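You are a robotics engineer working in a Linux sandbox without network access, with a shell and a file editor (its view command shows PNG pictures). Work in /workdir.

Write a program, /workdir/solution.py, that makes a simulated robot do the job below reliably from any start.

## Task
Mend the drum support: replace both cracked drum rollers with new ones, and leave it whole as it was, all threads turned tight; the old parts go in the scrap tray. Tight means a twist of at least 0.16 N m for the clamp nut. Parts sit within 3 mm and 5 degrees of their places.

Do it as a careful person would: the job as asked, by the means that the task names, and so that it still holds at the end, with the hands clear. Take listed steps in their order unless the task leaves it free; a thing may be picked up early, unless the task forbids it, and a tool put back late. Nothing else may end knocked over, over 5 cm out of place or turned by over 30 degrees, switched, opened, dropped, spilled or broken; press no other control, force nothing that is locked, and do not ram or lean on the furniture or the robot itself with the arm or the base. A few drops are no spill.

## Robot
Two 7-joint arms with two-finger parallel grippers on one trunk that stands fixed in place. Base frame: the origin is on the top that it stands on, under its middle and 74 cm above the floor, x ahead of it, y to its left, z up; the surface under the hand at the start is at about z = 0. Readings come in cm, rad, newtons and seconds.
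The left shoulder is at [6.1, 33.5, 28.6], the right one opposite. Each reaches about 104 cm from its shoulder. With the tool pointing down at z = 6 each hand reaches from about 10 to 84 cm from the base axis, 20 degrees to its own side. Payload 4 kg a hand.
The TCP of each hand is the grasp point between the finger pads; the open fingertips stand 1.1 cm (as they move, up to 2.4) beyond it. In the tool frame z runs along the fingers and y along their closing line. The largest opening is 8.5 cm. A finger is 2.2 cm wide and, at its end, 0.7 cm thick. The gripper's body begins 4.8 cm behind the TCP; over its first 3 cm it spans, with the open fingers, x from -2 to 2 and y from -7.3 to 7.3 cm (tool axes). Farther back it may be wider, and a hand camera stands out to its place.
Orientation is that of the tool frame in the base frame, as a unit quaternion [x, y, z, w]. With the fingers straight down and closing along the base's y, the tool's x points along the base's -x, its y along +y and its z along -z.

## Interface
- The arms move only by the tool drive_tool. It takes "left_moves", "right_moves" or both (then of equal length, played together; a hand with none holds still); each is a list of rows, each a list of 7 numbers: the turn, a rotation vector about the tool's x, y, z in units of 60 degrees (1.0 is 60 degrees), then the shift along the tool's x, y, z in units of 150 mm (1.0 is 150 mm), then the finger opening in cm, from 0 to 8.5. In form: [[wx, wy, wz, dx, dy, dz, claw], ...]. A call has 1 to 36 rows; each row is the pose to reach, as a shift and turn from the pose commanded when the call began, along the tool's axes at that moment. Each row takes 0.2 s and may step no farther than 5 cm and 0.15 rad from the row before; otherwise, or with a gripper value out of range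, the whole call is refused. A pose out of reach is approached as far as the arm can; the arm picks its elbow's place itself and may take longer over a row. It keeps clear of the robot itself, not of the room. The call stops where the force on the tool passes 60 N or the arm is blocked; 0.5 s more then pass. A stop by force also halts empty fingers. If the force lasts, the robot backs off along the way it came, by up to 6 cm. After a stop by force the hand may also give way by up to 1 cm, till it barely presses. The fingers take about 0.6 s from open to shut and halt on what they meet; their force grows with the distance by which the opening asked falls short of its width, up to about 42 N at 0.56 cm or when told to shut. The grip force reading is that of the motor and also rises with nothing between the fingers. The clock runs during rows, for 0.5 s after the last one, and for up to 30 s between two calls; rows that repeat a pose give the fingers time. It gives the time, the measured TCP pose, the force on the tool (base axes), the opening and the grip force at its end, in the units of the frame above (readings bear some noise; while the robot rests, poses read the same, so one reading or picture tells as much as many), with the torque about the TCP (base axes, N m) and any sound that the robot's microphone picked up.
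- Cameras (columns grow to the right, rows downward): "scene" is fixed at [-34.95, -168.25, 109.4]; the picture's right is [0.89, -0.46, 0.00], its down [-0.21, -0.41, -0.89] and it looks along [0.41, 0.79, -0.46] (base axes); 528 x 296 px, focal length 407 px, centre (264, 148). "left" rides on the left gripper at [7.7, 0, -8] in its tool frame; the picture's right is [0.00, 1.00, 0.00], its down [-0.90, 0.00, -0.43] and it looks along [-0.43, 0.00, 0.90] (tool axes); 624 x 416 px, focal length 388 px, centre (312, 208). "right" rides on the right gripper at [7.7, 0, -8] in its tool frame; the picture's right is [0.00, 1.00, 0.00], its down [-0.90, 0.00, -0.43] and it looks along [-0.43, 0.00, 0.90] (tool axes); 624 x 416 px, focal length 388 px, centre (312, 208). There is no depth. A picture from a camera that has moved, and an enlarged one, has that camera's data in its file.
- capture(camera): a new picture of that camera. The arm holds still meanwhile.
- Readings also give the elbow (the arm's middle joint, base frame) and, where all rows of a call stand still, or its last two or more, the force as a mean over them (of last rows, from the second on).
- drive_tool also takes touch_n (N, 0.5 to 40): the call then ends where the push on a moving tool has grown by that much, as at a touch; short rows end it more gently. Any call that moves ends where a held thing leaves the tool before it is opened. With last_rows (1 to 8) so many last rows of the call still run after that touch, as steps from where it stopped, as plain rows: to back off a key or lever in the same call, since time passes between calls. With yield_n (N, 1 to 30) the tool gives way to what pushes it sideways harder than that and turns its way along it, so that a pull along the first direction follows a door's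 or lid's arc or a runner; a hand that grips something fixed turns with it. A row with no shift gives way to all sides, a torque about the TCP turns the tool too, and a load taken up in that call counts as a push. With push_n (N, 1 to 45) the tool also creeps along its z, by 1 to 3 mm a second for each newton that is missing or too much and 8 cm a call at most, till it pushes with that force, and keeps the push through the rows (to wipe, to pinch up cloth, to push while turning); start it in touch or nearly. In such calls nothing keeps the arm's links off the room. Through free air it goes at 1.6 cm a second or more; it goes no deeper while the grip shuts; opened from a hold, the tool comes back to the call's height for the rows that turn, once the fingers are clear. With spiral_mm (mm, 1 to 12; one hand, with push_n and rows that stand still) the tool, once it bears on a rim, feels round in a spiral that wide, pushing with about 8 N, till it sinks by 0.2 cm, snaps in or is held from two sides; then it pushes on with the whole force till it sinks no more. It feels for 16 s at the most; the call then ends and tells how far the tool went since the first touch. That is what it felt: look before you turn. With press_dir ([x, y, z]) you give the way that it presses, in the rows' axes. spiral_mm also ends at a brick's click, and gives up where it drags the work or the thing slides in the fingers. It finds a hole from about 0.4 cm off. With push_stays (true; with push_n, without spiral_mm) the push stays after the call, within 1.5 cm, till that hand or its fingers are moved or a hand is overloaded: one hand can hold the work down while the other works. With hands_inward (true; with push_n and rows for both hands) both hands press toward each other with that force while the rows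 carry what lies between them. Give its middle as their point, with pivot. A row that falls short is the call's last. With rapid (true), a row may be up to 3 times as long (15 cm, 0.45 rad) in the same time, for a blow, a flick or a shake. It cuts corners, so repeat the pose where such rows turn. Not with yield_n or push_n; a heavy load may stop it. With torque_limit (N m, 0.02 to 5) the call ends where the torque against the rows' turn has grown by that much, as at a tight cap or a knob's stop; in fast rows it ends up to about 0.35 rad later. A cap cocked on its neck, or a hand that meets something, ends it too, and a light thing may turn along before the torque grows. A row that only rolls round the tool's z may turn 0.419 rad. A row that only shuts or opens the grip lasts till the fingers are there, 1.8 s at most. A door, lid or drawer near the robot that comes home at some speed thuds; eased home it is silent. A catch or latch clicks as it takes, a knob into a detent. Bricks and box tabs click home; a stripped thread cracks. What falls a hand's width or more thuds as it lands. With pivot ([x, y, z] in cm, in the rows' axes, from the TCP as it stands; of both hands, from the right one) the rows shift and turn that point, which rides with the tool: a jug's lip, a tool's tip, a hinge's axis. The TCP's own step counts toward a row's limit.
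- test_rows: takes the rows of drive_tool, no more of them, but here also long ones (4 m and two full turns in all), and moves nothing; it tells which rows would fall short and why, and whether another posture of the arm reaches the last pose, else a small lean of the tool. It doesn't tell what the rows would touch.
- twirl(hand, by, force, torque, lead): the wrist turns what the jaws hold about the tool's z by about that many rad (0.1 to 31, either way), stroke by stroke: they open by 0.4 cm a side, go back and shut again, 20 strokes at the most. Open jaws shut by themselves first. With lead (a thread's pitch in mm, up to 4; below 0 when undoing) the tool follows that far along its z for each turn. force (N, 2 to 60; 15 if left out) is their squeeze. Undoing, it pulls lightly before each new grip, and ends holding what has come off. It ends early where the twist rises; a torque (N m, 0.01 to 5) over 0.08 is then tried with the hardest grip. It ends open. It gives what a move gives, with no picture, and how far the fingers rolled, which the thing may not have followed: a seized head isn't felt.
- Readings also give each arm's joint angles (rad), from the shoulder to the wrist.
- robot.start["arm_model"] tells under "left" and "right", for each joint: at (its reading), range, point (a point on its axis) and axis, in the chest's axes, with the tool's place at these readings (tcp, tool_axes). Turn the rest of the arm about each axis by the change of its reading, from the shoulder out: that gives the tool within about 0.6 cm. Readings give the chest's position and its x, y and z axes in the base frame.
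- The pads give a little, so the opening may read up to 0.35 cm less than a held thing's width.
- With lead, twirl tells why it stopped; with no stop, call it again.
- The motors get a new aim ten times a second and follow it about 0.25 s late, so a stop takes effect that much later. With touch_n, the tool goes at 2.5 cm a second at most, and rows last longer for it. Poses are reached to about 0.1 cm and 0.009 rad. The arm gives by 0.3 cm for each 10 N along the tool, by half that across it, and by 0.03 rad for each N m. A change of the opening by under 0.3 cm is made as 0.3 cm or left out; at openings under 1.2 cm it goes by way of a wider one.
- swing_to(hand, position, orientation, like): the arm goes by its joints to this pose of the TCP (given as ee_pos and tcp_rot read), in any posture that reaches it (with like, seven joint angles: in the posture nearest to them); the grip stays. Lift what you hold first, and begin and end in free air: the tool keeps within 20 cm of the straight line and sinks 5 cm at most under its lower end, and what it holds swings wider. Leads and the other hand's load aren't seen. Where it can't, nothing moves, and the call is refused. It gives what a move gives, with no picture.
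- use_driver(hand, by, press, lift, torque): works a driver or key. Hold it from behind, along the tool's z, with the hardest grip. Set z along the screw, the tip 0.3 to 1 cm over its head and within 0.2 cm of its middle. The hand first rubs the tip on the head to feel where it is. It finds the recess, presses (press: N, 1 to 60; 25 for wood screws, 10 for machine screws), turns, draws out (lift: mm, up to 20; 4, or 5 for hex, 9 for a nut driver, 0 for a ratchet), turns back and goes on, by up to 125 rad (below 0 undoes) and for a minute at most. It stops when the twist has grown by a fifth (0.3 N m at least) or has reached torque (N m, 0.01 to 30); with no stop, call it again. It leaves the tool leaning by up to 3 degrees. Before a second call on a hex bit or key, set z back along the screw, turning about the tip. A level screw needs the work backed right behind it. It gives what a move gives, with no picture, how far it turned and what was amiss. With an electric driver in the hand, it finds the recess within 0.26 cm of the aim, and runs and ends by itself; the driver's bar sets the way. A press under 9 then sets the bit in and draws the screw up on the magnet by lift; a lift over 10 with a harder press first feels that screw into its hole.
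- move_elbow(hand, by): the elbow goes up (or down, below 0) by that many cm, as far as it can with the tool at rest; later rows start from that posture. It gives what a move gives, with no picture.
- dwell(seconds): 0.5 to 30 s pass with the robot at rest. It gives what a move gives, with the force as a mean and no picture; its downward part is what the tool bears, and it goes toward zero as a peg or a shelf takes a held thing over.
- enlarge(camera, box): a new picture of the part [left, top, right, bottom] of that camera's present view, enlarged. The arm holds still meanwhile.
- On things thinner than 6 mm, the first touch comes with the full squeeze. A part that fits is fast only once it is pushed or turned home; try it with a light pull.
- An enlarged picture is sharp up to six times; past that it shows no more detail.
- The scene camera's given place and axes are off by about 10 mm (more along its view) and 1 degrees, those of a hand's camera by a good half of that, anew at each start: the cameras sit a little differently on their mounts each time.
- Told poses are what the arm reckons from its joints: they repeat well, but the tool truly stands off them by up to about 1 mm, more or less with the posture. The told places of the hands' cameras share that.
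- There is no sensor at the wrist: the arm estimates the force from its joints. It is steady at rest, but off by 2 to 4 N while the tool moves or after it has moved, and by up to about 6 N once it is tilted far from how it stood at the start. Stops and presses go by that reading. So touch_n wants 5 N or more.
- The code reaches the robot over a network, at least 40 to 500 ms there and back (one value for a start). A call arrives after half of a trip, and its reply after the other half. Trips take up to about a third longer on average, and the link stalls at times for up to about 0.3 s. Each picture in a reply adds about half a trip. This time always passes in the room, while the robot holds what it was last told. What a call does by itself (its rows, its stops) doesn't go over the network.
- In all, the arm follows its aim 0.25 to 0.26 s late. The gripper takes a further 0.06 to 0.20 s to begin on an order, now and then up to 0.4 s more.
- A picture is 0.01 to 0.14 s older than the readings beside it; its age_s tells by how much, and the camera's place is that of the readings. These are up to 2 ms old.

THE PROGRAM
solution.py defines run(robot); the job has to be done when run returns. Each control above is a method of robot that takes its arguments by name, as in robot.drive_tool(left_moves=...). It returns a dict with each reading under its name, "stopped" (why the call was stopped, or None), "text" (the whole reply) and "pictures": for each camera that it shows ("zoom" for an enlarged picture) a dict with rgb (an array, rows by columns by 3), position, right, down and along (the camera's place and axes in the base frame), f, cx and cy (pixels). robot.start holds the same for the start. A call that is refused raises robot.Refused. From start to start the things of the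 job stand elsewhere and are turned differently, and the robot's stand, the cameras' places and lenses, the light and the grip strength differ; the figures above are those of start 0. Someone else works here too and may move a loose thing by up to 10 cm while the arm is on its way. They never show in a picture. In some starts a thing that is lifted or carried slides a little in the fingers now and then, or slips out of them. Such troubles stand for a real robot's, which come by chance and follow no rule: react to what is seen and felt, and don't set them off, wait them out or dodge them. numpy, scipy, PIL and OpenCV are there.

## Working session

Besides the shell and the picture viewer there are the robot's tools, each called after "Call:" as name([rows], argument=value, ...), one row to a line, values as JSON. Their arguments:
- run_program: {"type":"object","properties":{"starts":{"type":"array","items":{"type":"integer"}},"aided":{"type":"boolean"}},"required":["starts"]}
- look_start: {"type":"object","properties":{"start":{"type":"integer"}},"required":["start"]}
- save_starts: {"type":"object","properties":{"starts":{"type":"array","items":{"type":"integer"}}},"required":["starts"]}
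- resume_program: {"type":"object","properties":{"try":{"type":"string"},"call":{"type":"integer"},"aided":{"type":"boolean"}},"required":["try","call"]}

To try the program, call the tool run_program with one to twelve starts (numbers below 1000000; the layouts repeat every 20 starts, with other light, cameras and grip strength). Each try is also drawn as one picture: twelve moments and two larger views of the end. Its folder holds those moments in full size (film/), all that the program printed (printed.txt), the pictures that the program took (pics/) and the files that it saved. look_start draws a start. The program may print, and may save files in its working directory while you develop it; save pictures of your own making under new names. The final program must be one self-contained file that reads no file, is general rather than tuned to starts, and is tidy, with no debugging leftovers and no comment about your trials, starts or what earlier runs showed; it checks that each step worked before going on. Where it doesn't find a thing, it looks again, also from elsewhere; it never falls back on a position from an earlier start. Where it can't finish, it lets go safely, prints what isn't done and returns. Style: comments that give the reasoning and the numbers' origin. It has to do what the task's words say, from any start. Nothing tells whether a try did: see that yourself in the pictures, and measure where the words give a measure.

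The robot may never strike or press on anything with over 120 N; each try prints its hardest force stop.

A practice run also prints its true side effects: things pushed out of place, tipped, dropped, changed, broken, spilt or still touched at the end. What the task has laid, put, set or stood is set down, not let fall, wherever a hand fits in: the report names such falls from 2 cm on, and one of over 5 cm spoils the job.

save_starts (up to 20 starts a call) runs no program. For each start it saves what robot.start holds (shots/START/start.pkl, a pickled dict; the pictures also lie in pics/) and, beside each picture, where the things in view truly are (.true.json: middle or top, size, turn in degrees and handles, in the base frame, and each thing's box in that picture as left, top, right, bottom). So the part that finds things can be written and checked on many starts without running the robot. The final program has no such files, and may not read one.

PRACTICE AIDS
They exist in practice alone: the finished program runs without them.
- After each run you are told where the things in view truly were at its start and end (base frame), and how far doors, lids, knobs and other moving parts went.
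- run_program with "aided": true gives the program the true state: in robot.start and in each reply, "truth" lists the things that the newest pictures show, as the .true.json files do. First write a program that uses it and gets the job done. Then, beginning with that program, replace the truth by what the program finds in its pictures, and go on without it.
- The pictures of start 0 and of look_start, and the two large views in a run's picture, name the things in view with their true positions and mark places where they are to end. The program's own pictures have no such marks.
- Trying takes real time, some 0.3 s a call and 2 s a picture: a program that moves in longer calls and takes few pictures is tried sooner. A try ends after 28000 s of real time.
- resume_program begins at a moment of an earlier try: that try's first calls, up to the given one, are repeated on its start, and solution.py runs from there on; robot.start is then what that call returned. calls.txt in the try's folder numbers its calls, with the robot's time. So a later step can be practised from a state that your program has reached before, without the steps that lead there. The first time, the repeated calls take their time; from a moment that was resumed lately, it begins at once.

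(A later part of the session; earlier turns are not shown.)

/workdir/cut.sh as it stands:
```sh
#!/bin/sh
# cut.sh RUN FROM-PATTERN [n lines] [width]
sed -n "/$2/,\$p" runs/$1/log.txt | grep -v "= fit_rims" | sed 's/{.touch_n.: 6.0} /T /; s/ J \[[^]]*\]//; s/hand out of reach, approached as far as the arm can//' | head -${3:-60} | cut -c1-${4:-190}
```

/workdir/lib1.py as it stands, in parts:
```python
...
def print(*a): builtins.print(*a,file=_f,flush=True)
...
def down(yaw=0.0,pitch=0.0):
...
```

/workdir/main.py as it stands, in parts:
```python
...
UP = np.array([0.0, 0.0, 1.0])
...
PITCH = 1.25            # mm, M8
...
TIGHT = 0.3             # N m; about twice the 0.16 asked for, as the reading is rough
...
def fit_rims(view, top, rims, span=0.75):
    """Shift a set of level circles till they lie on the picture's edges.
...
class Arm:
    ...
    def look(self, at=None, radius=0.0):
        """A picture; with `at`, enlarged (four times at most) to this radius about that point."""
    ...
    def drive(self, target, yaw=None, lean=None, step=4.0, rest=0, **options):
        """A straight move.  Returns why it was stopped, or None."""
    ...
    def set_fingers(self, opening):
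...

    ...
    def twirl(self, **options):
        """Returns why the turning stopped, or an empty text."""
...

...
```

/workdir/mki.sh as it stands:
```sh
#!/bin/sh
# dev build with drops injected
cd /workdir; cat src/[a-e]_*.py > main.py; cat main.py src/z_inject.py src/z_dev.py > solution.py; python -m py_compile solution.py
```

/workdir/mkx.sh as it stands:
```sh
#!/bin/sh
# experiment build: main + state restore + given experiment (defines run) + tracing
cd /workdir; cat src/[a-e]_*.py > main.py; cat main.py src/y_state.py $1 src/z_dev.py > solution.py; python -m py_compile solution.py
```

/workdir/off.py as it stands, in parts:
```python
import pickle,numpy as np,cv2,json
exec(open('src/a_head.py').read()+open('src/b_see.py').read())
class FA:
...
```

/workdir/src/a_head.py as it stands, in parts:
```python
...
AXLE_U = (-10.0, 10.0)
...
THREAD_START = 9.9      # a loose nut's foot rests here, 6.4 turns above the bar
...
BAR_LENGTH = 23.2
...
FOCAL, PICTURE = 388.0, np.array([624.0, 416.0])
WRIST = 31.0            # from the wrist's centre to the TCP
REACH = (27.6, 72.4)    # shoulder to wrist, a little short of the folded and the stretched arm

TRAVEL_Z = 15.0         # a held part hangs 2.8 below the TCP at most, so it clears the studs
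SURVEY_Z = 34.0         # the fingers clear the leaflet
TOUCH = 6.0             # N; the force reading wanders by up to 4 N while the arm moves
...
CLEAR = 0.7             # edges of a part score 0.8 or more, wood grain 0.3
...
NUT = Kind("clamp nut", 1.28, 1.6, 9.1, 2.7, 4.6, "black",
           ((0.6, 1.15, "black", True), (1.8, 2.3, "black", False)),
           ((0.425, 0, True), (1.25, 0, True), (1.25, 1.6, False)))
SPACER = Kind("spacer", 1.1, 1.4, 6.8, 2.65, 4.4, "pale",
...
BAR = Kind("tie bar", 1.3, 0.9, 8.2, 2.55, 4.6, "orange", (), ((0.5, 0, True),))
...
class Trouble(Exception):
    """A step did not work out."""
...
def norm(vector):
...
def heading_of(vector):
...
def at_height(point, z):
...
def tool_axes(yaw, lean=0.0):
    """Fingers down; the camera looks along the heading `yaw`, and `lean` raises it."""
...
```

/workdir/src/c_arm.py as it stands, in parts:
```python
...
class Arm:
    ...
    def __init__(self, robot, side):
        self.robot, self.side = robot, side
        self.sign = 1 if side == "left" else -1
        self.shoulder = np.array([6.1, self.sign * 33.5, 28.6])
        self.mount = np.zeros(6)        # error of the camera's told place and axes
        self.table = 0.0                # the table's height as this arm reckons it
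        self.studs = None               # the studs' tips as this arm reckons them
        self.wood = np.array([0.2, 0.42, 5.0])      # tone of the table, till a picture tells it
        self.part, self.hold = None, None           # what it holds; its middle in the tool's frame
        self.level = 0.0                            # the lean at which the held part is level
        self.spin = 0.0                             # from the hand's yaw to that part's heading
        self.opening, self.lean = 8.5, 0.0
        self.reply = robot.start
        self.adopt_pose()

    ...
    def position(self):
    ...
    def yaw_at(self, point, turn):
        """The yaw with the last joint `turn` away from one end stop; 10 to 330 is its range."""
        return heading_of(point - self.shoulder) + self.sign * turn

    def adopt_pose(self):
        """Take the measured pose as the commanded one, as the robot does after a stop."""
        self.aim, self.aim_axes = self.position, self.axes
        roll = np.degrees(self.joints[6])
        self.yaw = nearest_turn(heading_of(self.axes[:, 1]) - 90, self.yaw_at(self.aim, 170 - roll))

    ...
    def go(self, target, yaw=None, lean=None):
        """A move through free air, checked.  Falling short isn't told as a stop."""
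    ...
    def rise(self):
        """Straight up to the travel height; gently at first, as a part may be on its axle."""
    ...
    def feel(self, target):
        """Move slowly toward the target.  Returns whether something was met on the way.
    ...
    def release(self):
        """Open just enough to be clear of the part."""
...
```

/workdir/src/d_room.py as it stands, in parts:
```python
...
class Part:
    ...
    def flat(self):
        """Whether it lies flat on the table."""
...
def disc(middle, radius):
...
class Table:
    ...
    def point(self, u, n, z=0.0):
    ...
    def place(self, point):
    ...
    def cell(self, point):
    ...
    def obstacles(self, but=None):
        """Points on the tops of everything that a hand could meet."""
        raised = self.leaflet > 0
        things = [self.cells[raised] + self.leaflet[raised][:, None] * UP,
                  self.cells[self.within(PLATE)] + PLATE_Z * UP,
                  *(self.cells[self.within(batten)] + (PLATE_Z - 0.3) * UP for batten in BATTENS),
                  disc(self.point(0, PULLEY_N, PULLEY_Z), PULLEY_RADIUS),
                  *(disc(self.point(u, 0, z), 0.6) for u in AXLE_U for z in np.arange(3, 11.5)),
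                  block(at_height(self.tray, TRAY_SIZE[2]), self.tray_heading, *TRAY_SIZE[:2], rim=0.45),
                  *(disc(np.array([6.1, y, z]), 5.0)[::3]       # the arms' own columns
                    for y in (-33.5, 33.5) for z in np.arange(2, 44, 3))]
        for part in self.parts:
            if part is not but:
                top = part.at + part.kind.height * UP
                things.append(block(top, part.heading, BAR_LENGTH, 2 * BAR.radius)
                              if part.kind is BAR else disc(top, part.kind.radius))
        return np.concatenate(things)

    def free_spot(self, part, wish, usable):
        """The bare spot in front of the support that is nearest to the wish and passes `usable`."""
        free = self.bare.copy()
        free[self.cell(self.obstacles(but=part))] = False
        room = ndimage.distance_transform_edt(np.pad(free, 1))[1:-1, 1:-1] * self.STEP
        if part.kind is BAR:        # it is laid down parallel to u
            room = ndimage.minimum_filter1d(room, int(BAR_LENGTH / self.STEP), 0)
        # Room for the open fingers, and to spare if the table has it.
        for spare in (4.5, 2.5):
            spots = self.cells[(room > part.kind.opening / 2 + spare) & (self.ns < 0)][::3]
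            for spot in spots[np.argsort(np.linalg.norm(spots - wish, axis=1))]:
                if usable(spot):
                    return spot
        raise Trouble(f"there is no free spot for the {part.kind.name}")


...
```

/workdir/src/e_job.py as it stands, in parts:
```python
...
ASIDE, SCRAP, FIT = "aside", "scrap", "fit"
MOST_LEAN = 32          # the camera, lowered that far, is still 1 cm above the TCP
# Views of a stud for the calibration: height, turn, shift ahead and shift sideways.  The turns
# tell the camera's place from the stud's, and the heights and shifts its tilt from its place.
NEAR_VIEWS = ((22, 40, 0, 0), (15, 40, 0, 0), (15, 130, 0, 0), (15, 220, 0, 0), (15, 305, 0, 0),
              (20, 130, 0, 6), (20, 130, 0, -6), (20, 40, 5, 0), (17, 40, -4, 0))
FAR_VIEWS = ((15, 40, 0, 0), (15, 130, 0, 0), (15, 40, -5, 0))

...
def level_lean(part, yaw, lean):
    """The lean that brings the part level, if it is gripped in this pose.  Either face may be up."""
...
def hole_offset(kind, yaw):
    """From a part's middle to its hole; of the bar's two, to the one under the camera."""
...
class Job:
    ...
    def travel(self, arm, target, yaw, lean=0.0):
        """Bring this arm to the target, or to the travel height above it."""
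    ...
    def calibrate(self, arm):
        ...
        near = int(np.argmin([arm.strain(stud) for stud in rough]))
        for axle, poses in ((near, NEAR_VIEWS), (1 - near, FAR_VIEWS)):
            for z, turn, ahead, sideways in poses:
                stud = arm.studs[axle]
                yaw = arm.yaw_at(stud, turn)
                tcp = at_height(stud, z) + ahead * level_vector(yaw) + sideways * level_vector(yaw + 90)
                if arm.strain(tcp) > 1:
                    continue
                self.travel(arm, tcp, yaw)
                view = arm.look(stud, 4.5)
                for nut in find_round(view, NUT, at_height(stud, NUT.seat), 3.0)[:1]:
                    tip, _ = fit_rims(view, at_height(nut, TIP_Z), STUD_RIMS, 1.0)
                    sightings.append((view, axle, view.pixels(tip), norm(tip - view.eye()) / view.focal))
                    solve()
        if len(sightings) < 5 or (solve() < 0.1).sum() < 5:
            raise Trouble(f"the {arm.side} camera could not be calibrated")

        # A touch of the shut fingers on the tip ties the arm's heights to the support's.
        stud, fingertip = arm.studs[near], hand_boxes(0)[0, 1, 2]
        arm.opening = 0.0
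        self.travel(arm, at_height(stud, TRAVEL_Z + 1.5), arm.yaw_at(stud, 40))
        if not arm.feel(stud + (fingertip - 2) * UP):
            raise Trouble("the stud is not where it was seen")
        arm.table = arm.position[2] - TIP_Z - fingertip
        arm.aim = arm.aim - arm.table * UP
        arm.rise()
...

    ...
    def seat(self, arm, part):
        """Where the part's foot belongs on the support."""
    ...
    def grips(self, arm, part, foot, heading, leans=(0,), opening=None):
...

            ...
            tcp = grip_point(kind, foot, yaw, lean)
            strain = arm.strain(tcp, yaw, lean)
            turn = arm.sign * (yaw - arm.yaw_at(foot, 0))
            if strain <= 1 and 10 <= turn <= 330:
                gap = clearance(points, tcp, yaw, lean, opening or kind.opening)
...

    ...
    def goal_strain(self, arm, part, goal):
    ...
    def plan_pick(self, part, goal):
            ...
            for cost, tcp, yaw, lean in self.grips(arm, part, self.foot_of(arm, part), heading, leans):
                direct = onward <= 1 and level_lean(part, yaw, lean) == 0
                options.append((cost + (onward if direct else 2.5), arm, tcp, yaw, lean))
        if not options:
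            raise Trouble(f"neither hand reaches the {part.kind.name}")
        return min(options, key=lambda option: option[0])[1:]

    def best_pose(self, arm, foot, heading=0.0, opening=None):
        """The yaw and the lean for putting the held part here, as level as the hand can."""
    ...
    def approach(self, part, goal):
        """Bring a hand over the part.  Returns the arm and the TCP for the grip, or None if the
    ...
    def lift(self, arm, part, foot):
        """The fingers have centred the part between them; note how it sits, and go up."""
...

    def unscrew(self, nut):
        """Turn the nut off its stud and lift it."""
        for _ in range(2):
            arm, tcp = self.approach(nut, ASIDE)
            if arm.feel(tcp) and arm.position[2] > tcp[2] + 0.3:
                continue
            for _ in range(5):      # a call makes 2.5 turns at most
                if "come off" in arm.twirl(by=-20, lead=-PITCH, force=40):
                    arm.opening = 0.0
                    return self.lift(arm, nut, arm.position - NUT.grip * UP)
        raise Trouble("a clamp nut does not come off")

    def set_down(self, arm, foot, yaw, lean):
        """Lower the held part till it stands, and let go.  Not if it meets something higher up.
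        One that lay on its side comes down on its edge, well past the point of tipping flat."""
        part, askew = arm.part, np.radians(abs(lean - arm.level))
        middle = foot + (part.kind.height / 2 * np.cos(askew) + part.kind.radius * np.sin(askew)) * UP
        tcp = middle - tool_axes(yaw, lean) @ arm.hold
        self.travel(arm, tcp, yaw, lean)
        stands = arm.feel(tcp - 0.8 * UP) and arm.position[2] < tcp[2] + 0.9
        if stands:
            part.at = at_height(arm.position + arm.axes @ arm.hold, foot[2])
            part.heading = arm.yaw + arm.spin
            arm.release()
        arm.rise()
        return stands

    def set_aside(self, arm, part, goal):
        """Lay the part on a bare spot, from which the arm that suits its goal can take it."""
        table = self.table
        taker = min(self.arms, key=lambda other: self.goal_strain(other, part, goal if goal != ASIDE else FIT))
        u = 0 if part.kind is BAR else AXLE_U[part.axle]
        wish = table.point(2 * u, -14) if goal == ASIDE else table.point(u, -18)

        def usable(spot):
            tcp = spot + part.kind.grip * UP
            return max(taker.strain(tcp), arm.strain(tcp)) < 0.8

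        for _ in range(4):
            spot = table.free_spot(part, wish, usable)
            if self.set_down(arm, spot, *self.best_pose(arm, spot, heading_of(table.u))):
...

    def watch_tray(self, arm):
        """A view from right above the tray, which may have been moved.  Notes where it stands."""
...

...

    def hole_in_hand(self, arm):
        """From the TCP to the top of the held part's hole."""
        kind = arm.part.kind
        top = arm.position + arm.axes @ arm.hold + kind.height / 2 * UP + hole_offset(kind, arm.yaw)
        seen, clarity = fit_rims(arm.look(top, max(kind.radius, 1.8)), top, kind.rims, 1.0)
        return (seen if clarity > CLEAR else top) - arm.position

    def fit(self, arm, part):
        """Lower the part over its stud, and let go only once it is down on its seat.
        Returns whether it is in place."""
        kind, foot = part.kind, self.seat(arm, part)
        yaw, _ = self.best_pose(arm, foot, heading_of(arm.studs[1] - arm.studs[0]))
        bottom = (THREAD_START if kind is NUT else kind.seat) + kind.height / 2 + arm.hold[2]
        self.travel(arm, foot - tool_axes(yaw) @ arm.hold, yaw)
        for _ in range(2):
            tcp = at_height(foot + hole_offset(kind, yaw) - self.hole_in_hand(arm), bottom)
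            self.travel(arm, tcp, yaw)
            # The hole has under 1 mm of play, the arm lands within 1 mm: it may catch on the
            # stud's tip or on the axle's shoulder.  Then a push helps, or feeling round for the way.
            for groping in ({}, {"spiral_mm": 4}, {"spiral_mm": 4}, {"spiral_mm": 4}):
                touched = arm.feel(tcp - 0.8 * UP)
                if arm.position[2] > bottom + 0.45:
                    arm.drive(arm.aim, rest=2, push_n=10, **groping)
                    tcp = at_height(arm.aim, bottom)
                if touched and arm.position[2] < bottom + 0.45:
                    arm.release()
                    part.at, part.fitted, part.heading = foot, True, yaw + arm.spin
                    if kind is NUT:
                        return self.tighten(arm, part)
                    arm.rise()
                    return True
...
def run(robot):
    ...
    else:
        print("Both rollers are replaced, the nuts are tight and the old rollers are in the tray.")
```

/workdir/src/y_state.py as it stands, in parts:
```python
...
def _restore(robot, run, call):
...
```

```bash
cd /workdir && cat > x5.py <<'EOF'
MODE = 'a'
def run(robot):
    job, done = _restore(robot, '024_start42', 133)
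    arm = job.arms[1]
    p0 = arm.aim.copy()
    if MODE == 'a':
        arm.set_fingers(0.0)
        for k in range(3):
            print(arm.drive(p0 + 2.5 * UP, step=0.2, touch_n=12), arm.position, arm.width, arm.reply['left_force'])
        arm.look()
    if MODE == 'b':
        print(arm.twirl(by=6, lead=PITCH, force=20, torque=TIGHT), arm.position)
        for k in range(2):
            t = arm.twirl(by=-20, lead=-PITCH, force=40); print(t, arm.position)
            if 'come off' in t: break
        arm.look()
EOF
./mkx.sh x5.py; grep -E "^ *#1(0[89]|1[0-3]) " runs/024_start42/log.txt | sed 's/ J \[[^]]*\]//' | cut -c1-250; ./cut.sh 024_start53 "INJECT clamp nut" 200 260 | grep -E "INJECT|twirl|FOUND|drive . T" | head -30
```

```text
   #108 drive r  t 405.2 p [28.87, -49.65, 38.0] F [-1.4, 1.8, 1.2] w 3.76 
  #109 drive l  t 409.6 p [55.02, 5.01, 15.26] F [1.4, 0.0, 0.5] w 4.6 
  #110 drive l {'touch_n': 6.0} t 412.9 p [55.05, 4.86, 11.98] F [1.4, 0.3, 1.5] w 4.6 
  #111 twirl l {'by': -20, 'lead': -1.25, 'force': 40} t 485.2 p [55.04, 4.98, 12.32] F [0.7, -0.5, -0.9] w 3.8 ['fingers rolled: -14.853', 'strokes: 6']
  #112 twirl l {'by': -20, 'lead': -1.25, 'force': 40} t 557.8 p [55.05, 5.01, 12.7] F [1.1, -0.7, -1.1] w 3.6 ['fingers rolled: -12.741', 'strokes: 5']
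  #113 twirl l {'by': -20, 'lead': -1.25, 'force': 40} t 626.9 p [55.03, 4.96, 13.52] F [1.0, -0.6, 1.6] w 2.4 ['fingers rolled: -12.566', 'strokes: 5', 'stopped: it has come off its thread and is still held']
  INJECT clamp nut 5
 FOUND clamp nut1@[60.08, 4.96, 9.8] fitted True tilt 0 head 0 TRUE [60.0, 5.0, 10.7]t0y54.0
  #132 drive l T t 681.9 p [60.06, 4.81, 12.64] F [-1.7, 1.2, -1.3] w 4.63 
  #133 twirl l {'by': -20, 'lead': -1.25, 'force': 40} t 724.4 p [60.1, 4.98, 12.83] F [-1.1, 0.5, -1.0] w 3.79 ['fingers rolled: -5.672', 'strokes: 5', 'stopped: it turns too hard, or the strokes slip, at about 0.74 N m']
  #134 twirl l {'by': -20, 'lead': -1.25, 'force': 40} t 763.0 p [59.94, 4.93, 12.83] F [-0.9, 0.7, -1.7] w 3.79 ['fingers rolled: -2.496', 'strokes: 5', 'stopped: it turns too hard, or the strokes slip, at about 0.77 N m']
  #135 twirl l {'by': -20, 'lead': -1.25, 'force': 40} t 826.8 p [60.06, 4.97, 12.94] F [-0.9, 0.9, -2.1] w 3.76 ['fingers rolled: -5.445', 'strokes: 8', 'stopped: it turns too hard, or the strokes slip, at about 0.74 N m']
  #136 twirl l {'by': -20, 'lead': -1.25, 'force': 40} t 897.0 p [60.02, 4.94, 13.16] F [-1.1, 0.6, -1.7] w 3.89 ['fingers rolled: -11.886', 'strokes: 6']
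  #137 twirl l {'by': -20, 'lead': -1.25, 'force': 40} t 960.7 p [59.98, 4.97, 13.33] F [-0.1, 0.4, -0.8] w 3.89 ['fingers rolled: -9.442', 'strokes: 5']
  #141 drive l T t 973.2 p [60.03, 4.93, 12.63] F [-1.1, 1.0, -0.5] w 4.56 
  #142 twirl l {'by': -20, 'lead': -1.25, 'force': 40} t 993.5 p [60.18, 4.82, 13.2] F [-1.7, 1.0, -2.8] w 2.4 ['fingers rolled: -5.428', 'strokes: 3', 'stopped: it has come off its thread and is still held']
  INJECT clamp nut 4
 FOUND clamp nut1@[60.12, 4.92, 9.95] fitted True tilt 0 head 0 TRUE [60.0, 5.0, 10.7]t0y157.0
  #162 drive l T t 1036.2 p [60.04, 4.87, 12.71] F [-1.0, 0.8, -0.4] w 4.63 
  #163 twirl l {'by': -20, 'lead': -1.25, 'force': 40} t 1112.3 p [59.97, 4.89, 13.0] F [-0.5, 1.8, -1.3] w 3.89 ['fingers rolled: -12.147', 'strokes: 8']
  #164 twirl l {'by': -20, 'lead': -1.25, 'force': 40} t 1178.1 p [60.06, 4.97, 13.03] F [-0.5, 1.4, -2.9] w 3.67 ['fingers rolled: -6.091', 'strokes: 8']
  #165 twirl l {'by': -20, 'lead': -1.25, 'force': 40} t 1216.3 p [60.08, 5.04, 13.08] F [-0.1, 0.6, -0.6] w 3.72 ['fingers rolled: -2.583', 'strokes: 5', 'stopped: it turns too hard, or the strokes slip, at about 0.73 N m']
  #166 twirl l {'by': -20, 'lead': -1.25, 'force': 40} t 1276.4 p [60.07, 4.97, 13.18] F [-0.8, -0.3, -1.3] w 3.89 ['fingers rolled: -4.782', 'strokes: 8', 'stopped: it turns too hard, or the strokes slip, at about 0.74 N m']
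  #167 twirl l {'by': -20, 'lead': -1.25, 'force': 40} t 1316.9 p [60.04, 4.97, 13.19] F [-1.2, 0.7, -2.5] w 3.84 ['fingers rolled: -3.368', 'strokes: 5', 'stopped: it turns too hard, or the strokes slip, at about 0.73 N m']
  #171 drive l T t 1325.8 p [60.06, 4.95, 12.8] F [0.2, 1.0, -1.7] w 4.63 
  #172 twirl l {'by': -20, 'lead': -1.25, 'force': 40} t 1396.9 p [60.09, 4.98, 13.04] F [-0.5, -0.5, -0.9] w 3.89 ['fingers rolled: -11.17', 'strokes: 8', 'stopped: it turns too hard, or the strokes slip, at about 0.71 N m']
  #173 twirl l {'by': -20, 'lead': -1.25, 'force': 40} t 1466.7 p [60.01, 4.98, 13.26] F [-0.7, 0.9, -1.7] w 3.89 ['fingers rolled: -11.886', 'strokes: 6']
  #174 twirl l {'by': -20, 'lead': -1.25, 'force': 40} t 1516.3 p [60.06, 4.98, 13.3] F [0.0, 1.4, -1.2] w 3.89 ['fingers rolled: -3.805', 'strokes: 5', 'stopped: it turns too hard, or the strokes slip, at about 0.73 N m']
  #175 twirl l {'by': -20, 'lead': -1.25, 'force': 40} t 1585.5 p [60.1, 4.93, 13.49] F [-0.8, 1.7, -0.9] w 3.92 ['fingers rolled: -12.584', 'strokes: 6']
  #176 twirl l {'by': -20, 'lead': -1.25, 'force': 40} t 1634.3 p [60.11, 5.01, 13.49] F [-0.8, 1.2, -1.3] w 3.76 ['fingers rolled: -3.543', 'strokes: 5', 'stopped: it turns too hard, or the strokes slip, at about 0.76 N m']
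```

Call:
resume_program(try="024_start42", call=133, aided=true)

```text
start 42: the program ran to its end; ended at 678 s after 5 calls; force stops 0; side effects: dr nut0 is still touched; picture: runs/041_start42/film.png
truly, at the start (base frame, cm): tie bar middle [55.0, -5.0, 8.6], turned -90.0 degrees; drum roller middle [59.2, 19.0, 1.5], turned -138.0 degrees; axle spacer middle [55.0, 5.0, 7.5], turned -90.0 degrees; drum roller middle [58.4, 36.7, 1.5], turned 14.0 degrees; axle spacer middle [55.0, -15.0, 7.5], turned -90.0 degrees; clamp nut middle [55.0, 5.0, 9.9], turned -90.0 degrees; clamp nut middle [55.0, -15.0, 9.9], turned -90.0 degrees; cracked drum roller middle [55.0, 5.0, 5.3], turned -90.0 degrees; cracked drum roller middle [55.0, -15.0, 5.3], turned -90.0 degrees; scrap top [55.0, -34.0, 0.4], turned -90.0 degrees; scrap tray middle [55.0, -34.0, 1.5], turned -90.0 degrees
truly, at the end (base frame, cm): tie bar middle [55.0, -5.0, 8.6], turned -90.0 degrees; drum roller middle [59.2, 19.0, 1.5], turned -138.0 degrees; axle spacer middle [55.0, 5.0, 7.5], turned -90.0 degrees; clamp nut middle [55.0, 5.1, 13.2], turned 40.0 degrees; cracked drum roller middle [55.0, 5.0, 5.3], turned -90.0 degrees; scrap top [55.0, -34.0, 0.4], turned -90.0 degrees; leaflet middle [76.1, 0.8, 13.3], turned -89.0 degrees; scrap tray middle [55.0, -34.0, 1.5], turned -90.0 degrees
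None [55.02  5.06 15.37] 2.44 [1.9, 0.5, -0.2]
None [55.    5.06 15.33] 2.44 [1.9, 0.6, -0.1]
None [55.01  5.06 15.34] 2.44 [1.9, 0.6, -0.2]
```

```bash
cd /workdir && python - <<'EOF'
s=open('src/e_job.py').read()
old=s[s.index("    def unscrew(self"):s.index("    def watch_tray(self")]
new='''    def unscrew(self, nut):
        """Turn the nut off its stud and lift it.  One that rests loose on the start of its
        thread jams when it is turned further back, but comes off with a light pull."""
        loose = nut.at[2] > THREAD_START - 0.4
        for _ in range(3):
            arm, tcp = self.approach(nut, ASIDE)
            if arm.feel(tcp) and arm.position[2] > tcp[2] + 0.3:
                continue
            if loose:
                arm.set_fingers(0.0)
                if not arm.drive(tcp + 1.2 * UP, step=0.2, touch_n=2 * TOUCH):
                    return self.lift(arm, nut, arm.position - NUT.grip * UP)
                arm.release()
                arm.go(tcp)
            for _ in range(5):      # a call makes 2.5 turns at most
                outcome = arm.twirl(by=-20, lead=-PITCH, force=40)
                if "come off" in outcome:
                    arm.opening = 0.0
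                    return self.lift(arm, nut, arm.position - NUT.grip * UP)
                if "too hard" in outcome:
                    break
            loose = True
        raise Trouble("a clamp nut does not come off")

    def set_down(self, arm, foot, yaw, lean):
        """Lower the held part till it stands, and let go.  Not if it meets something higher up
        than a slide in the fingers would explain.  One that lay on its side comes down on its
        edge, well past the point of tipping flat."""
        part, askew = arm.part, np.radians(abs(lean - arm.level))
        radius, height = part.kind.radius, part.kind.height
        middle = foot + (height / 2 * np.cos(askew) + radius * np.sin(askew)) * UP
        tcp = middle - tool_axes(yaw, lean) @ arm.hold
        self.travel(arm, tcp, yaw, lean)
        stands = arm.feel(tcp - 0.8 * UP) and arm.position[2] < tcp[2] + max(0.9, MOST_SLIDE * height)
        if stands:
            part.at = at_height(arm.position + arm.axes @ arm.hold, foot[2])
            part.heading = arm.yaw + arm.spin
            arm.release()
        arm.rise()
        return stands

    def set_aside(self, arm, part, goal):
        """Lay the part on a bare spot, from which the arm that suits its goal can take it."""
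        table = self.table
        onward = FIT if goal == ASIDE else goal
        taker = min(self.arms, key=lambda other: self.goal_strain(other, part, onward))
        u = 0 if part.kind is BAR else AXLE_U[part.axle]
        wish = table.point(2 * u, -14) if goal == ASIDE else table.point(u, -18)

        def strain(spot):
            return max(hand.strain(spot + part.kind.grip * UP) for hand in (arm, taker))

        for _ in range(6):
            spot = table.free_spot(part, wish, strain)
            with suppress(Stuck):
                if self.set_down(arm, spot, *self.best_pose(arm, spot, heading_of(table.u))):
                    return
            table.bare[table.cell(disc(spot, 2.0))] = False
        raise Trouble(f"the {part.kind.name} could not be set down")

'''
s=s.replace(old,new)
old=s[s.index("    def hole_in_hand(self"):s.index("            self.travel(arm, tcp, yaw)\n            # The hole has under")]
new='''    def hole_in_hand(self, arm):
        """From the TCP to the top of the held part's hole.

        The part may have slid, sideways or down.  The slanting view shows both as a shift, and
        the size of its circles tells which.  The bar's hole is seen from straight above."""
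        kind = arm.part.kind
        top = arm.position + arm.axes @ arm.hold + kind.height / 2 * UP + hole_offset(kind, arm.yaw)
        view = arm.look(top, max(kind.radius, 1.8) + 0.5)
        seen, clarity = fit_rims(view, top, kind.rims, 1.0)
        if kind is not BAR and (norm(seen - top) > 0.2 or clarity < CLEAR):
            seen, clarity = max((fit_rims(view, top - slide * UP, kind.rims)
                                 for slide in np.arange(-0.5, MOST_SLIDE * kind.height, 0.05)),
                                key=lambda fit: fit[1])
        if clarity < CLEAR:
            return top - arm.position
        arm.hold = arm.hold + (seen - top) @ arm.axes
        return seen - arm.position

    def fit(self, arm, part):
        """Lower the part over its stud, and let go only once it is down on its seat.
        Returns whether it is in place."""
        kind, foot = part.kind, self.seat(arm, part)
        yaw, _ = self.best_pose(arm, foot, heading_of(arm.studs[1] - arm.studs[0]))
        rest = THREAD_START if kind is NUT else kind.seat
        hole = at_height(foot + hole_offset(kind, yaw), rest + kind.height)
        self.travel(arm, foot - tool_axes(yaw) @ arm.hold, yaw)
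        for _ in range(2):
            tcp = hole - self.hole_in_hand(arm)
            bottom = tcp[2]
'''
s=s.replace(old,new)
s=s.replace("""MOST_LEAN = 32 ""","""MOST_SLIDE = 0.6        # of a part's height: the pads overlap its side by that much
MOST_LEAN = 32 """)
s=s.replace("""NEAR_VIEWS = ((22, 40, 0, 0), (15, 40, 0, 0), (15, 130, 0, 0), (15, 220, 0, 0), (15, 305, 0, 0),""","""NEAR_VIEWS = ((22, 40, 0, 0), (16, 40, 0, 0), (16, 130, 0, 0), (16, 220, 0, 0), (16, 305, 0, 0),""")
s=s.replace("FAR_VIEWS = ((15, 40, 0, 0), (15, 130, 0, 0), (15, 40, -5, 0))","FAR_VIEWS = ((16, 40, 0, 0), (16, 130, 0, 0), (16, 40, -5, 0))")
s=s.replace("at_height(stud, TRAVEL_Z + 1.5), arm.yaw_at","stud, arm.yaw_at")
s=s.replace('''    else:
        print("Both rollers are replaced, the nuts are tight and the old rollers are in the tray.")''','''    else:
        print("Both rollers are replaced, the nuts are tight and the old rollers are in the tray.")
    for doubt in job.doubts:
        print(f"Not sure to be whole: {doubt}.")''')
open('src/e_job.py','w').write(s)

s=open('src/a_head.py').read()
s=s.replace("TRAVEL_Z = 15.0         # a held part hangs 2.8 below the TCP at most, so it clears the studs","TRAVEL_Z = 16.0         # a held part hangs 2.8 below the TCP, 4.6 after a slide: above the studs")
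s=s.replace("((0.425, 0, True), (1.25, 0, True), (1.25, 1.6, False)))","((0.425, 0, True), (1.28, 0, True), (1.28, 1.6, False)))")
s=s.replace("WRIST = 31.0 ","SHOULDERS = np.array([(6.1, -33.5, 28.6), (6.1, 33.5, 28.6)])     # each on a column\nWRIST = 31.0 ")
open('src/a_head.py','w').write(s)
s=open('src/c_arm.py').read()
s=s.replace("self.shoulder = np.array([6.1, self.sign * 33.5, 28.6])","self.shoulder = SHOULDERS[int(side == \"left\")]")
open('src/c_arm.py','w').write(s)
s=open('src/d_room.py').read()
s=s.replace("""                  *(disc(np.array([6.1, y, z]), 5.0)[::3]       # the arms' own columns
                    for y in (-33.5, 33.5) for z in np.arange(2, 44, 3))]""","""                  *(disc(at_height(shoulder, z), 5.0)[::3]
                    for shoulder in SHOULDERS for z in np.arange(2, 44, 3))]""")
old=s[s.index("    def free_spot(self"):s.index("        raise Trouble(f\"there is no free spot")]
new='''    def free_spot(self, part, wish, strain):
        """The bare spot nearest to the wish, among those where `strain(spot)` is low."""
        free = self.bare.copy()
        free[self.cell(self.obstacles(but=part))] = False
        for shoulder in SHOULDERS:      # the robot keeps its hands 12 cm from the columns
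            free &= np.linalg.norm((self.cells - shoulder)[..., :2], axis=-1) > 12
        room = ndimage.distance_transform_edt(np.pad(free, 1))[1:-1, 1:-1] * self.STEP
        if part.kind is BAR:        # it is laid down parallel to u
            room = ndimage.minimum_filter1d(room, int(BAR_LENGTH / self.STEP), 0)
        # Room for the open fingers, and to spare if the table has it; in front of the support,
        # or else beside it.
        for spare, most_strain, most_n in ((4.5, 0.8, 0), (2.5, 0.8, 0), (1.5, 0.95, 7)):
            spots = self.cells[(room > part.kind.opening / 2 + spare) & (self.ns < most_n)][::3]
            for spot in spots[np.argsort(np.linalg.norm(spots - wish, axis=1))]:
                if strain(spot) < most_strain:
                    return spot
'''
s=s.replace(old,new)
open('src/d_room.py','w').write(s)
EOF
./mk.sh; grep -n "TRAVEL_Z" src/[a-e]*.py; python t15.py 024_start23 | grep nut;  python t15.py 012_start26 | grep nut; grep -l "too hard" runs/0[12]*/log.txt
```

```text
1376 main.py
src/a_head.py:46:TRAVEL_Z = 16.0         # a held part hangs 2.8 below the TCP, 4.6 after a slide: above the studs
src/c_arm.py:64:                  for z in (tcp[2], max(tcp[2], TRAVEL_Z))]
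src/c_arm.py:134:        if self.aim[2] < TRAVEL_Z - 0.3:
src/c_arm.py:135:            self.drive(at_height(self.aim, TRAVEL_Z), step=1.0)
src/e_job.py:55:        target = at_height(target, max(target[2], TRAVEL_Z))
024_start23 92 clamp nut true [ 0.06  0.   -0.02] 2d [0.1 0.  0. ] 1.27 3d [ 0.14 -0.   -0.05] 1.27 0.4
024_start23 96 clamp nut true [-0.02  0.03 -0.35] 2d [-0.27 -0.   -0.  ] 0.96 3d [ 0.1  -0.01 -0.4 ] 1.13 0.5
012_start26 59 clamp nut true [ 0.08  0.02 -0.07] 2d [ 0.09  0.01 -0.  ] 1.32 3d [ 0.13 -0.   -0.05] 1.35 0.5
012_start26 63 clamp nut true [-0.02  0.    0.03] 2d [-0.   -0.01 -0.  ] 1.28 3d [-0.   -0.01 -0.  ] 1.28 0.5
runs/024_start30/log.txt
runs/024_start39/log.txt
runs/024_start42/log.txt
runs/024_start53/log.txt
```

```bash
cd /workdir && grep -E "tie bar|set_down" runs/024_start30/log.txt | grep -v "V[0-9]* tie" | cut -c1-210 | head -40; cat t13.py | head -50
```

```text
  = set_down  left [37.83, -17.34, 0.0] -13.03 -> True
  = set_down  right [11.65, 11.64, 0.0] 37.99 -> True
> bring  tie barNone@[35.34, 7.06, 8.2] aside
 > pick  tie barNone@[35.34, 7.06, 8.2] aside
  = plan_pick  tie barNone@[35.34, 7.06, 8.2] aside -> (right,[33.26, 9.21, 10.75],-44.99,0)
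 > set_aside  right tie barNone@[35.34, 7.06, 8.2] aside
  = set_down  right [38.19, -29.0, 0.0] -44.96 -> True
  = set_down  left [32.88, -10.97, 0.0] -13.95 -> True
  = set_down  right [12.01, 3.51, 0.0] 35.93 -> True
  = set_down  right [59.11, -10.52, 0.4] -101.57 -> True
  = set_down  right [53.07, -16.36, 0.4] -104.95 -> True
> bring  tie barNone@[38.3, -28.93, 0.0] fit
 > pick  tie barNone@[38.3, -28.93, 0.0] fit
  = plan_pick  tie barNone@[38.3, -28.93, 0.0] fit -> (right,[40.42, -31.05, 2.55],-225.00,0)
  = lies_ready  right tie barNone@[38.35, -28.92, 0.0] [40.46, -31.04, 2.55] -> True
  INJECT tie bar 4.5
 < pick RAISED Slipped('the tie bar slipped out of the fingers')
 > search  tie barNone@[38.31, -28.95, 0.0]
  = make_out  tie barNone@[38.31, -28.95, 0.0] [38.31, -28.95, 0.0] -> ([38.48, -28.96, 0.75],0.00,134.87)
 FOUND tie barNone@[38.48, -28.96, 0.0] fitted False tilt 0.00 head 134.87 TRUE [38.4, -29.0, 0.5]t0y-45.0
 > pick  tie barNone@[38.48, -28.96, 0.0] fit
  = plan_pick  tie barNone@[38.48, -28.96, 0.0] fit -> (right,[40.6, -31.09, 2.55],-225.13,0)
  = lies_ready  right tie barNone@[38.47, -29.03, 0.0] [40.58, -31.16, 2.55] -> False
  = plan_pick  tie barNone@[38.47, -29.03, 0.0] fit -> (right,[40.58, -31.16, 2.55],-225.15,0)
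  = plan_pick  tie barNone@[35.43, -19.75, 0.0] fit -> (left,[33.34, -17.59, 2.55],-46.02,0)
  = lies_ready  left tie barNone@[35.23, -19.74, 0.0] [33.14, -17.6, 2.55] -> True
 > fit  left tie barNone@[35.23, -19.74, 0.0]
from off import *
import sys,time
COLS={'clamp nut':('black',),'spacer':('pale','black'),'new roller':('black','blue'),'cracked roller':('amber','brown')}
def region(views,kind,middle):
    def outline(view, axis):
        ways = Rotation.align_vectors([view.eye() - middle], [UP])[0].apply(CIRCLE[::2])
        along = np.minimum(abs(ways @ axis), 1)
        touching = kind.radius * np.sqrt(1 - along ** 2) + min(kind.height,2.3) / 2 * along
        return ways*(touching / np.maximum(ways @ ways.T, 1e-3)).min(1)[:,None]
    centres = middle + 0.15 * np.array(list(itertools.product(range(-4, 5), repeat=3)))
    M=[np.any([v.masks[c] for c in COLS[kind.name]],0).astype(np.float32) for v in views]
    sc=np.array([.5,.75,.9,1.1,1.25,1.5]);w=np.array([1,1,1,-1,-1,-1])/3
    fits=[]
    for tilt, heading in [(0, 0), *((90, heading) for heading in range(0, 180, 10))]:
        axis = level_vector(heading) if tilt else UP
        score=np.mean([v.sample(m,centres[:,None,None]+sc[:,None,None]*outline(v,axis)).mean(-1)@w for v,m in zip(views,M)],0)
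        fits.append((round(float(score.max()),2), centres[score.argmax()].round(2).tolist(), tilt, heading))
    return fits[0],max(fits[1:])
V=load('014_start29')['views']
for i0,kind,at in ((4,NUT,(39.5,-24)),(10,SPACER,(38.5,-31.9)),(16,NEW_ROLLER,(42,22.3)),(22,SPACER,(34,15.6)),(28,NUT,(55.5,.5)),(34,BAR,(47,-7)),(40,NEW_ROLLER,(58.7,21)),(46,OLD_ROLLER,(55,-15)),(46,NUT,(55,-15)),(46,SPACER,(55,-15)),(46,NEW_ROLLER,(55,-15))):
    vs=[mkview(V[i]) for i in range(i0,i0+6)];t=time.time()
    r=find_strays(vs,kind,np.array([*at,3.]),20)
    print(kind.name,at,len(r),round(time.time()-t,1))
    for m,d in r[:3]:
        if kind is BAR: print('  ',m.round(2),d.round(2));continue
        use=[v for v in vs if v.shows(m[None])[0]]
        cl=[fit_rims(v,m+kind.height/2*UP,kind.rims,.6)[1] for v in use]
        print('  ',m.round(1),len(use),'rims %.2f'%np.median(cl),*region(use,kind,m))
```

```bash
cd /workdir && python - <<'EOF'
s=open('src/c_arm.py').read()
s=s.replace('''    def adopt_pose(self):''','''    def turn_at(self, point, yaw):
        return self.sign * (yaw - self.yaw_at(point, 0)) % 360

    def adopt_pose(self):''')
s=s.replace('''"""The yaw with the last joint `turn` away from one end stop; 10 to 330 is its range."""''','''"""The yaw with the last joint `turn` away from one end stop."""''')
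open('src/c_arm.py','w').write(s)
s=open('src/a_head.py').read()
s=s.replace("REACH = (27.6","TURNS = (10, 330)       # the last joint's range, a little short of its end stops\nREACH = (27.6")
open('src/a_head.py','w').write(s)
s=open('src/e_job.py').read()
s=s.replace("""            strain = arm.strain(tcp, yaw, lean)
            turn = arm.sign * (yaw - arm.yaw_at(foot, 0))
            if strain <= 1 and 10 <= turn <= 330:""","""            strain, turn = arm.strain(tcp, yaw, lean), arm.turn_at(foot, yaw)
            if strain <= 1 and TURNS[0] <= turn <= TURNS[1]:""")
s=s.replace("""                direct = onward <= 1 and level_lean(part, yaw, lean) == 0
""","""                direct = onward <= 1 and level_lean(part, yaw, lean) == 0
                if part.kind is BAR and goal == FIT:    # it goes back with its ends as they were
                    turn = arm.turn_at(self.table.origin, yaw + heading_of(self.table.u) - heading)
                    direct = direct and TURNS[0] + 2 <= turn <= TURNS[1] - 2
""")
open('src/e_job.py','w').write(s)
EOF
./mki.sh; grep -n "yaws = " -A3 src/e_job.py
```

```text
281:            yaws = [nearest_turn(heading + end, arm.yaw_at(foot, 170)) for end in (0, 180)]
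282-        else:
283:            yaws = [arm.yaw_at(foot, turn) for turn in range(25, 320, 10)]
284-        for lean, yaw in itertools.product(leans, yaws):
285-            tcp = grip_point(kind, foot, yaw, lean)
286-            strain, turn = arm.strain(tcp, yaw, lean), arm.turn_at(foot, yaw)
```

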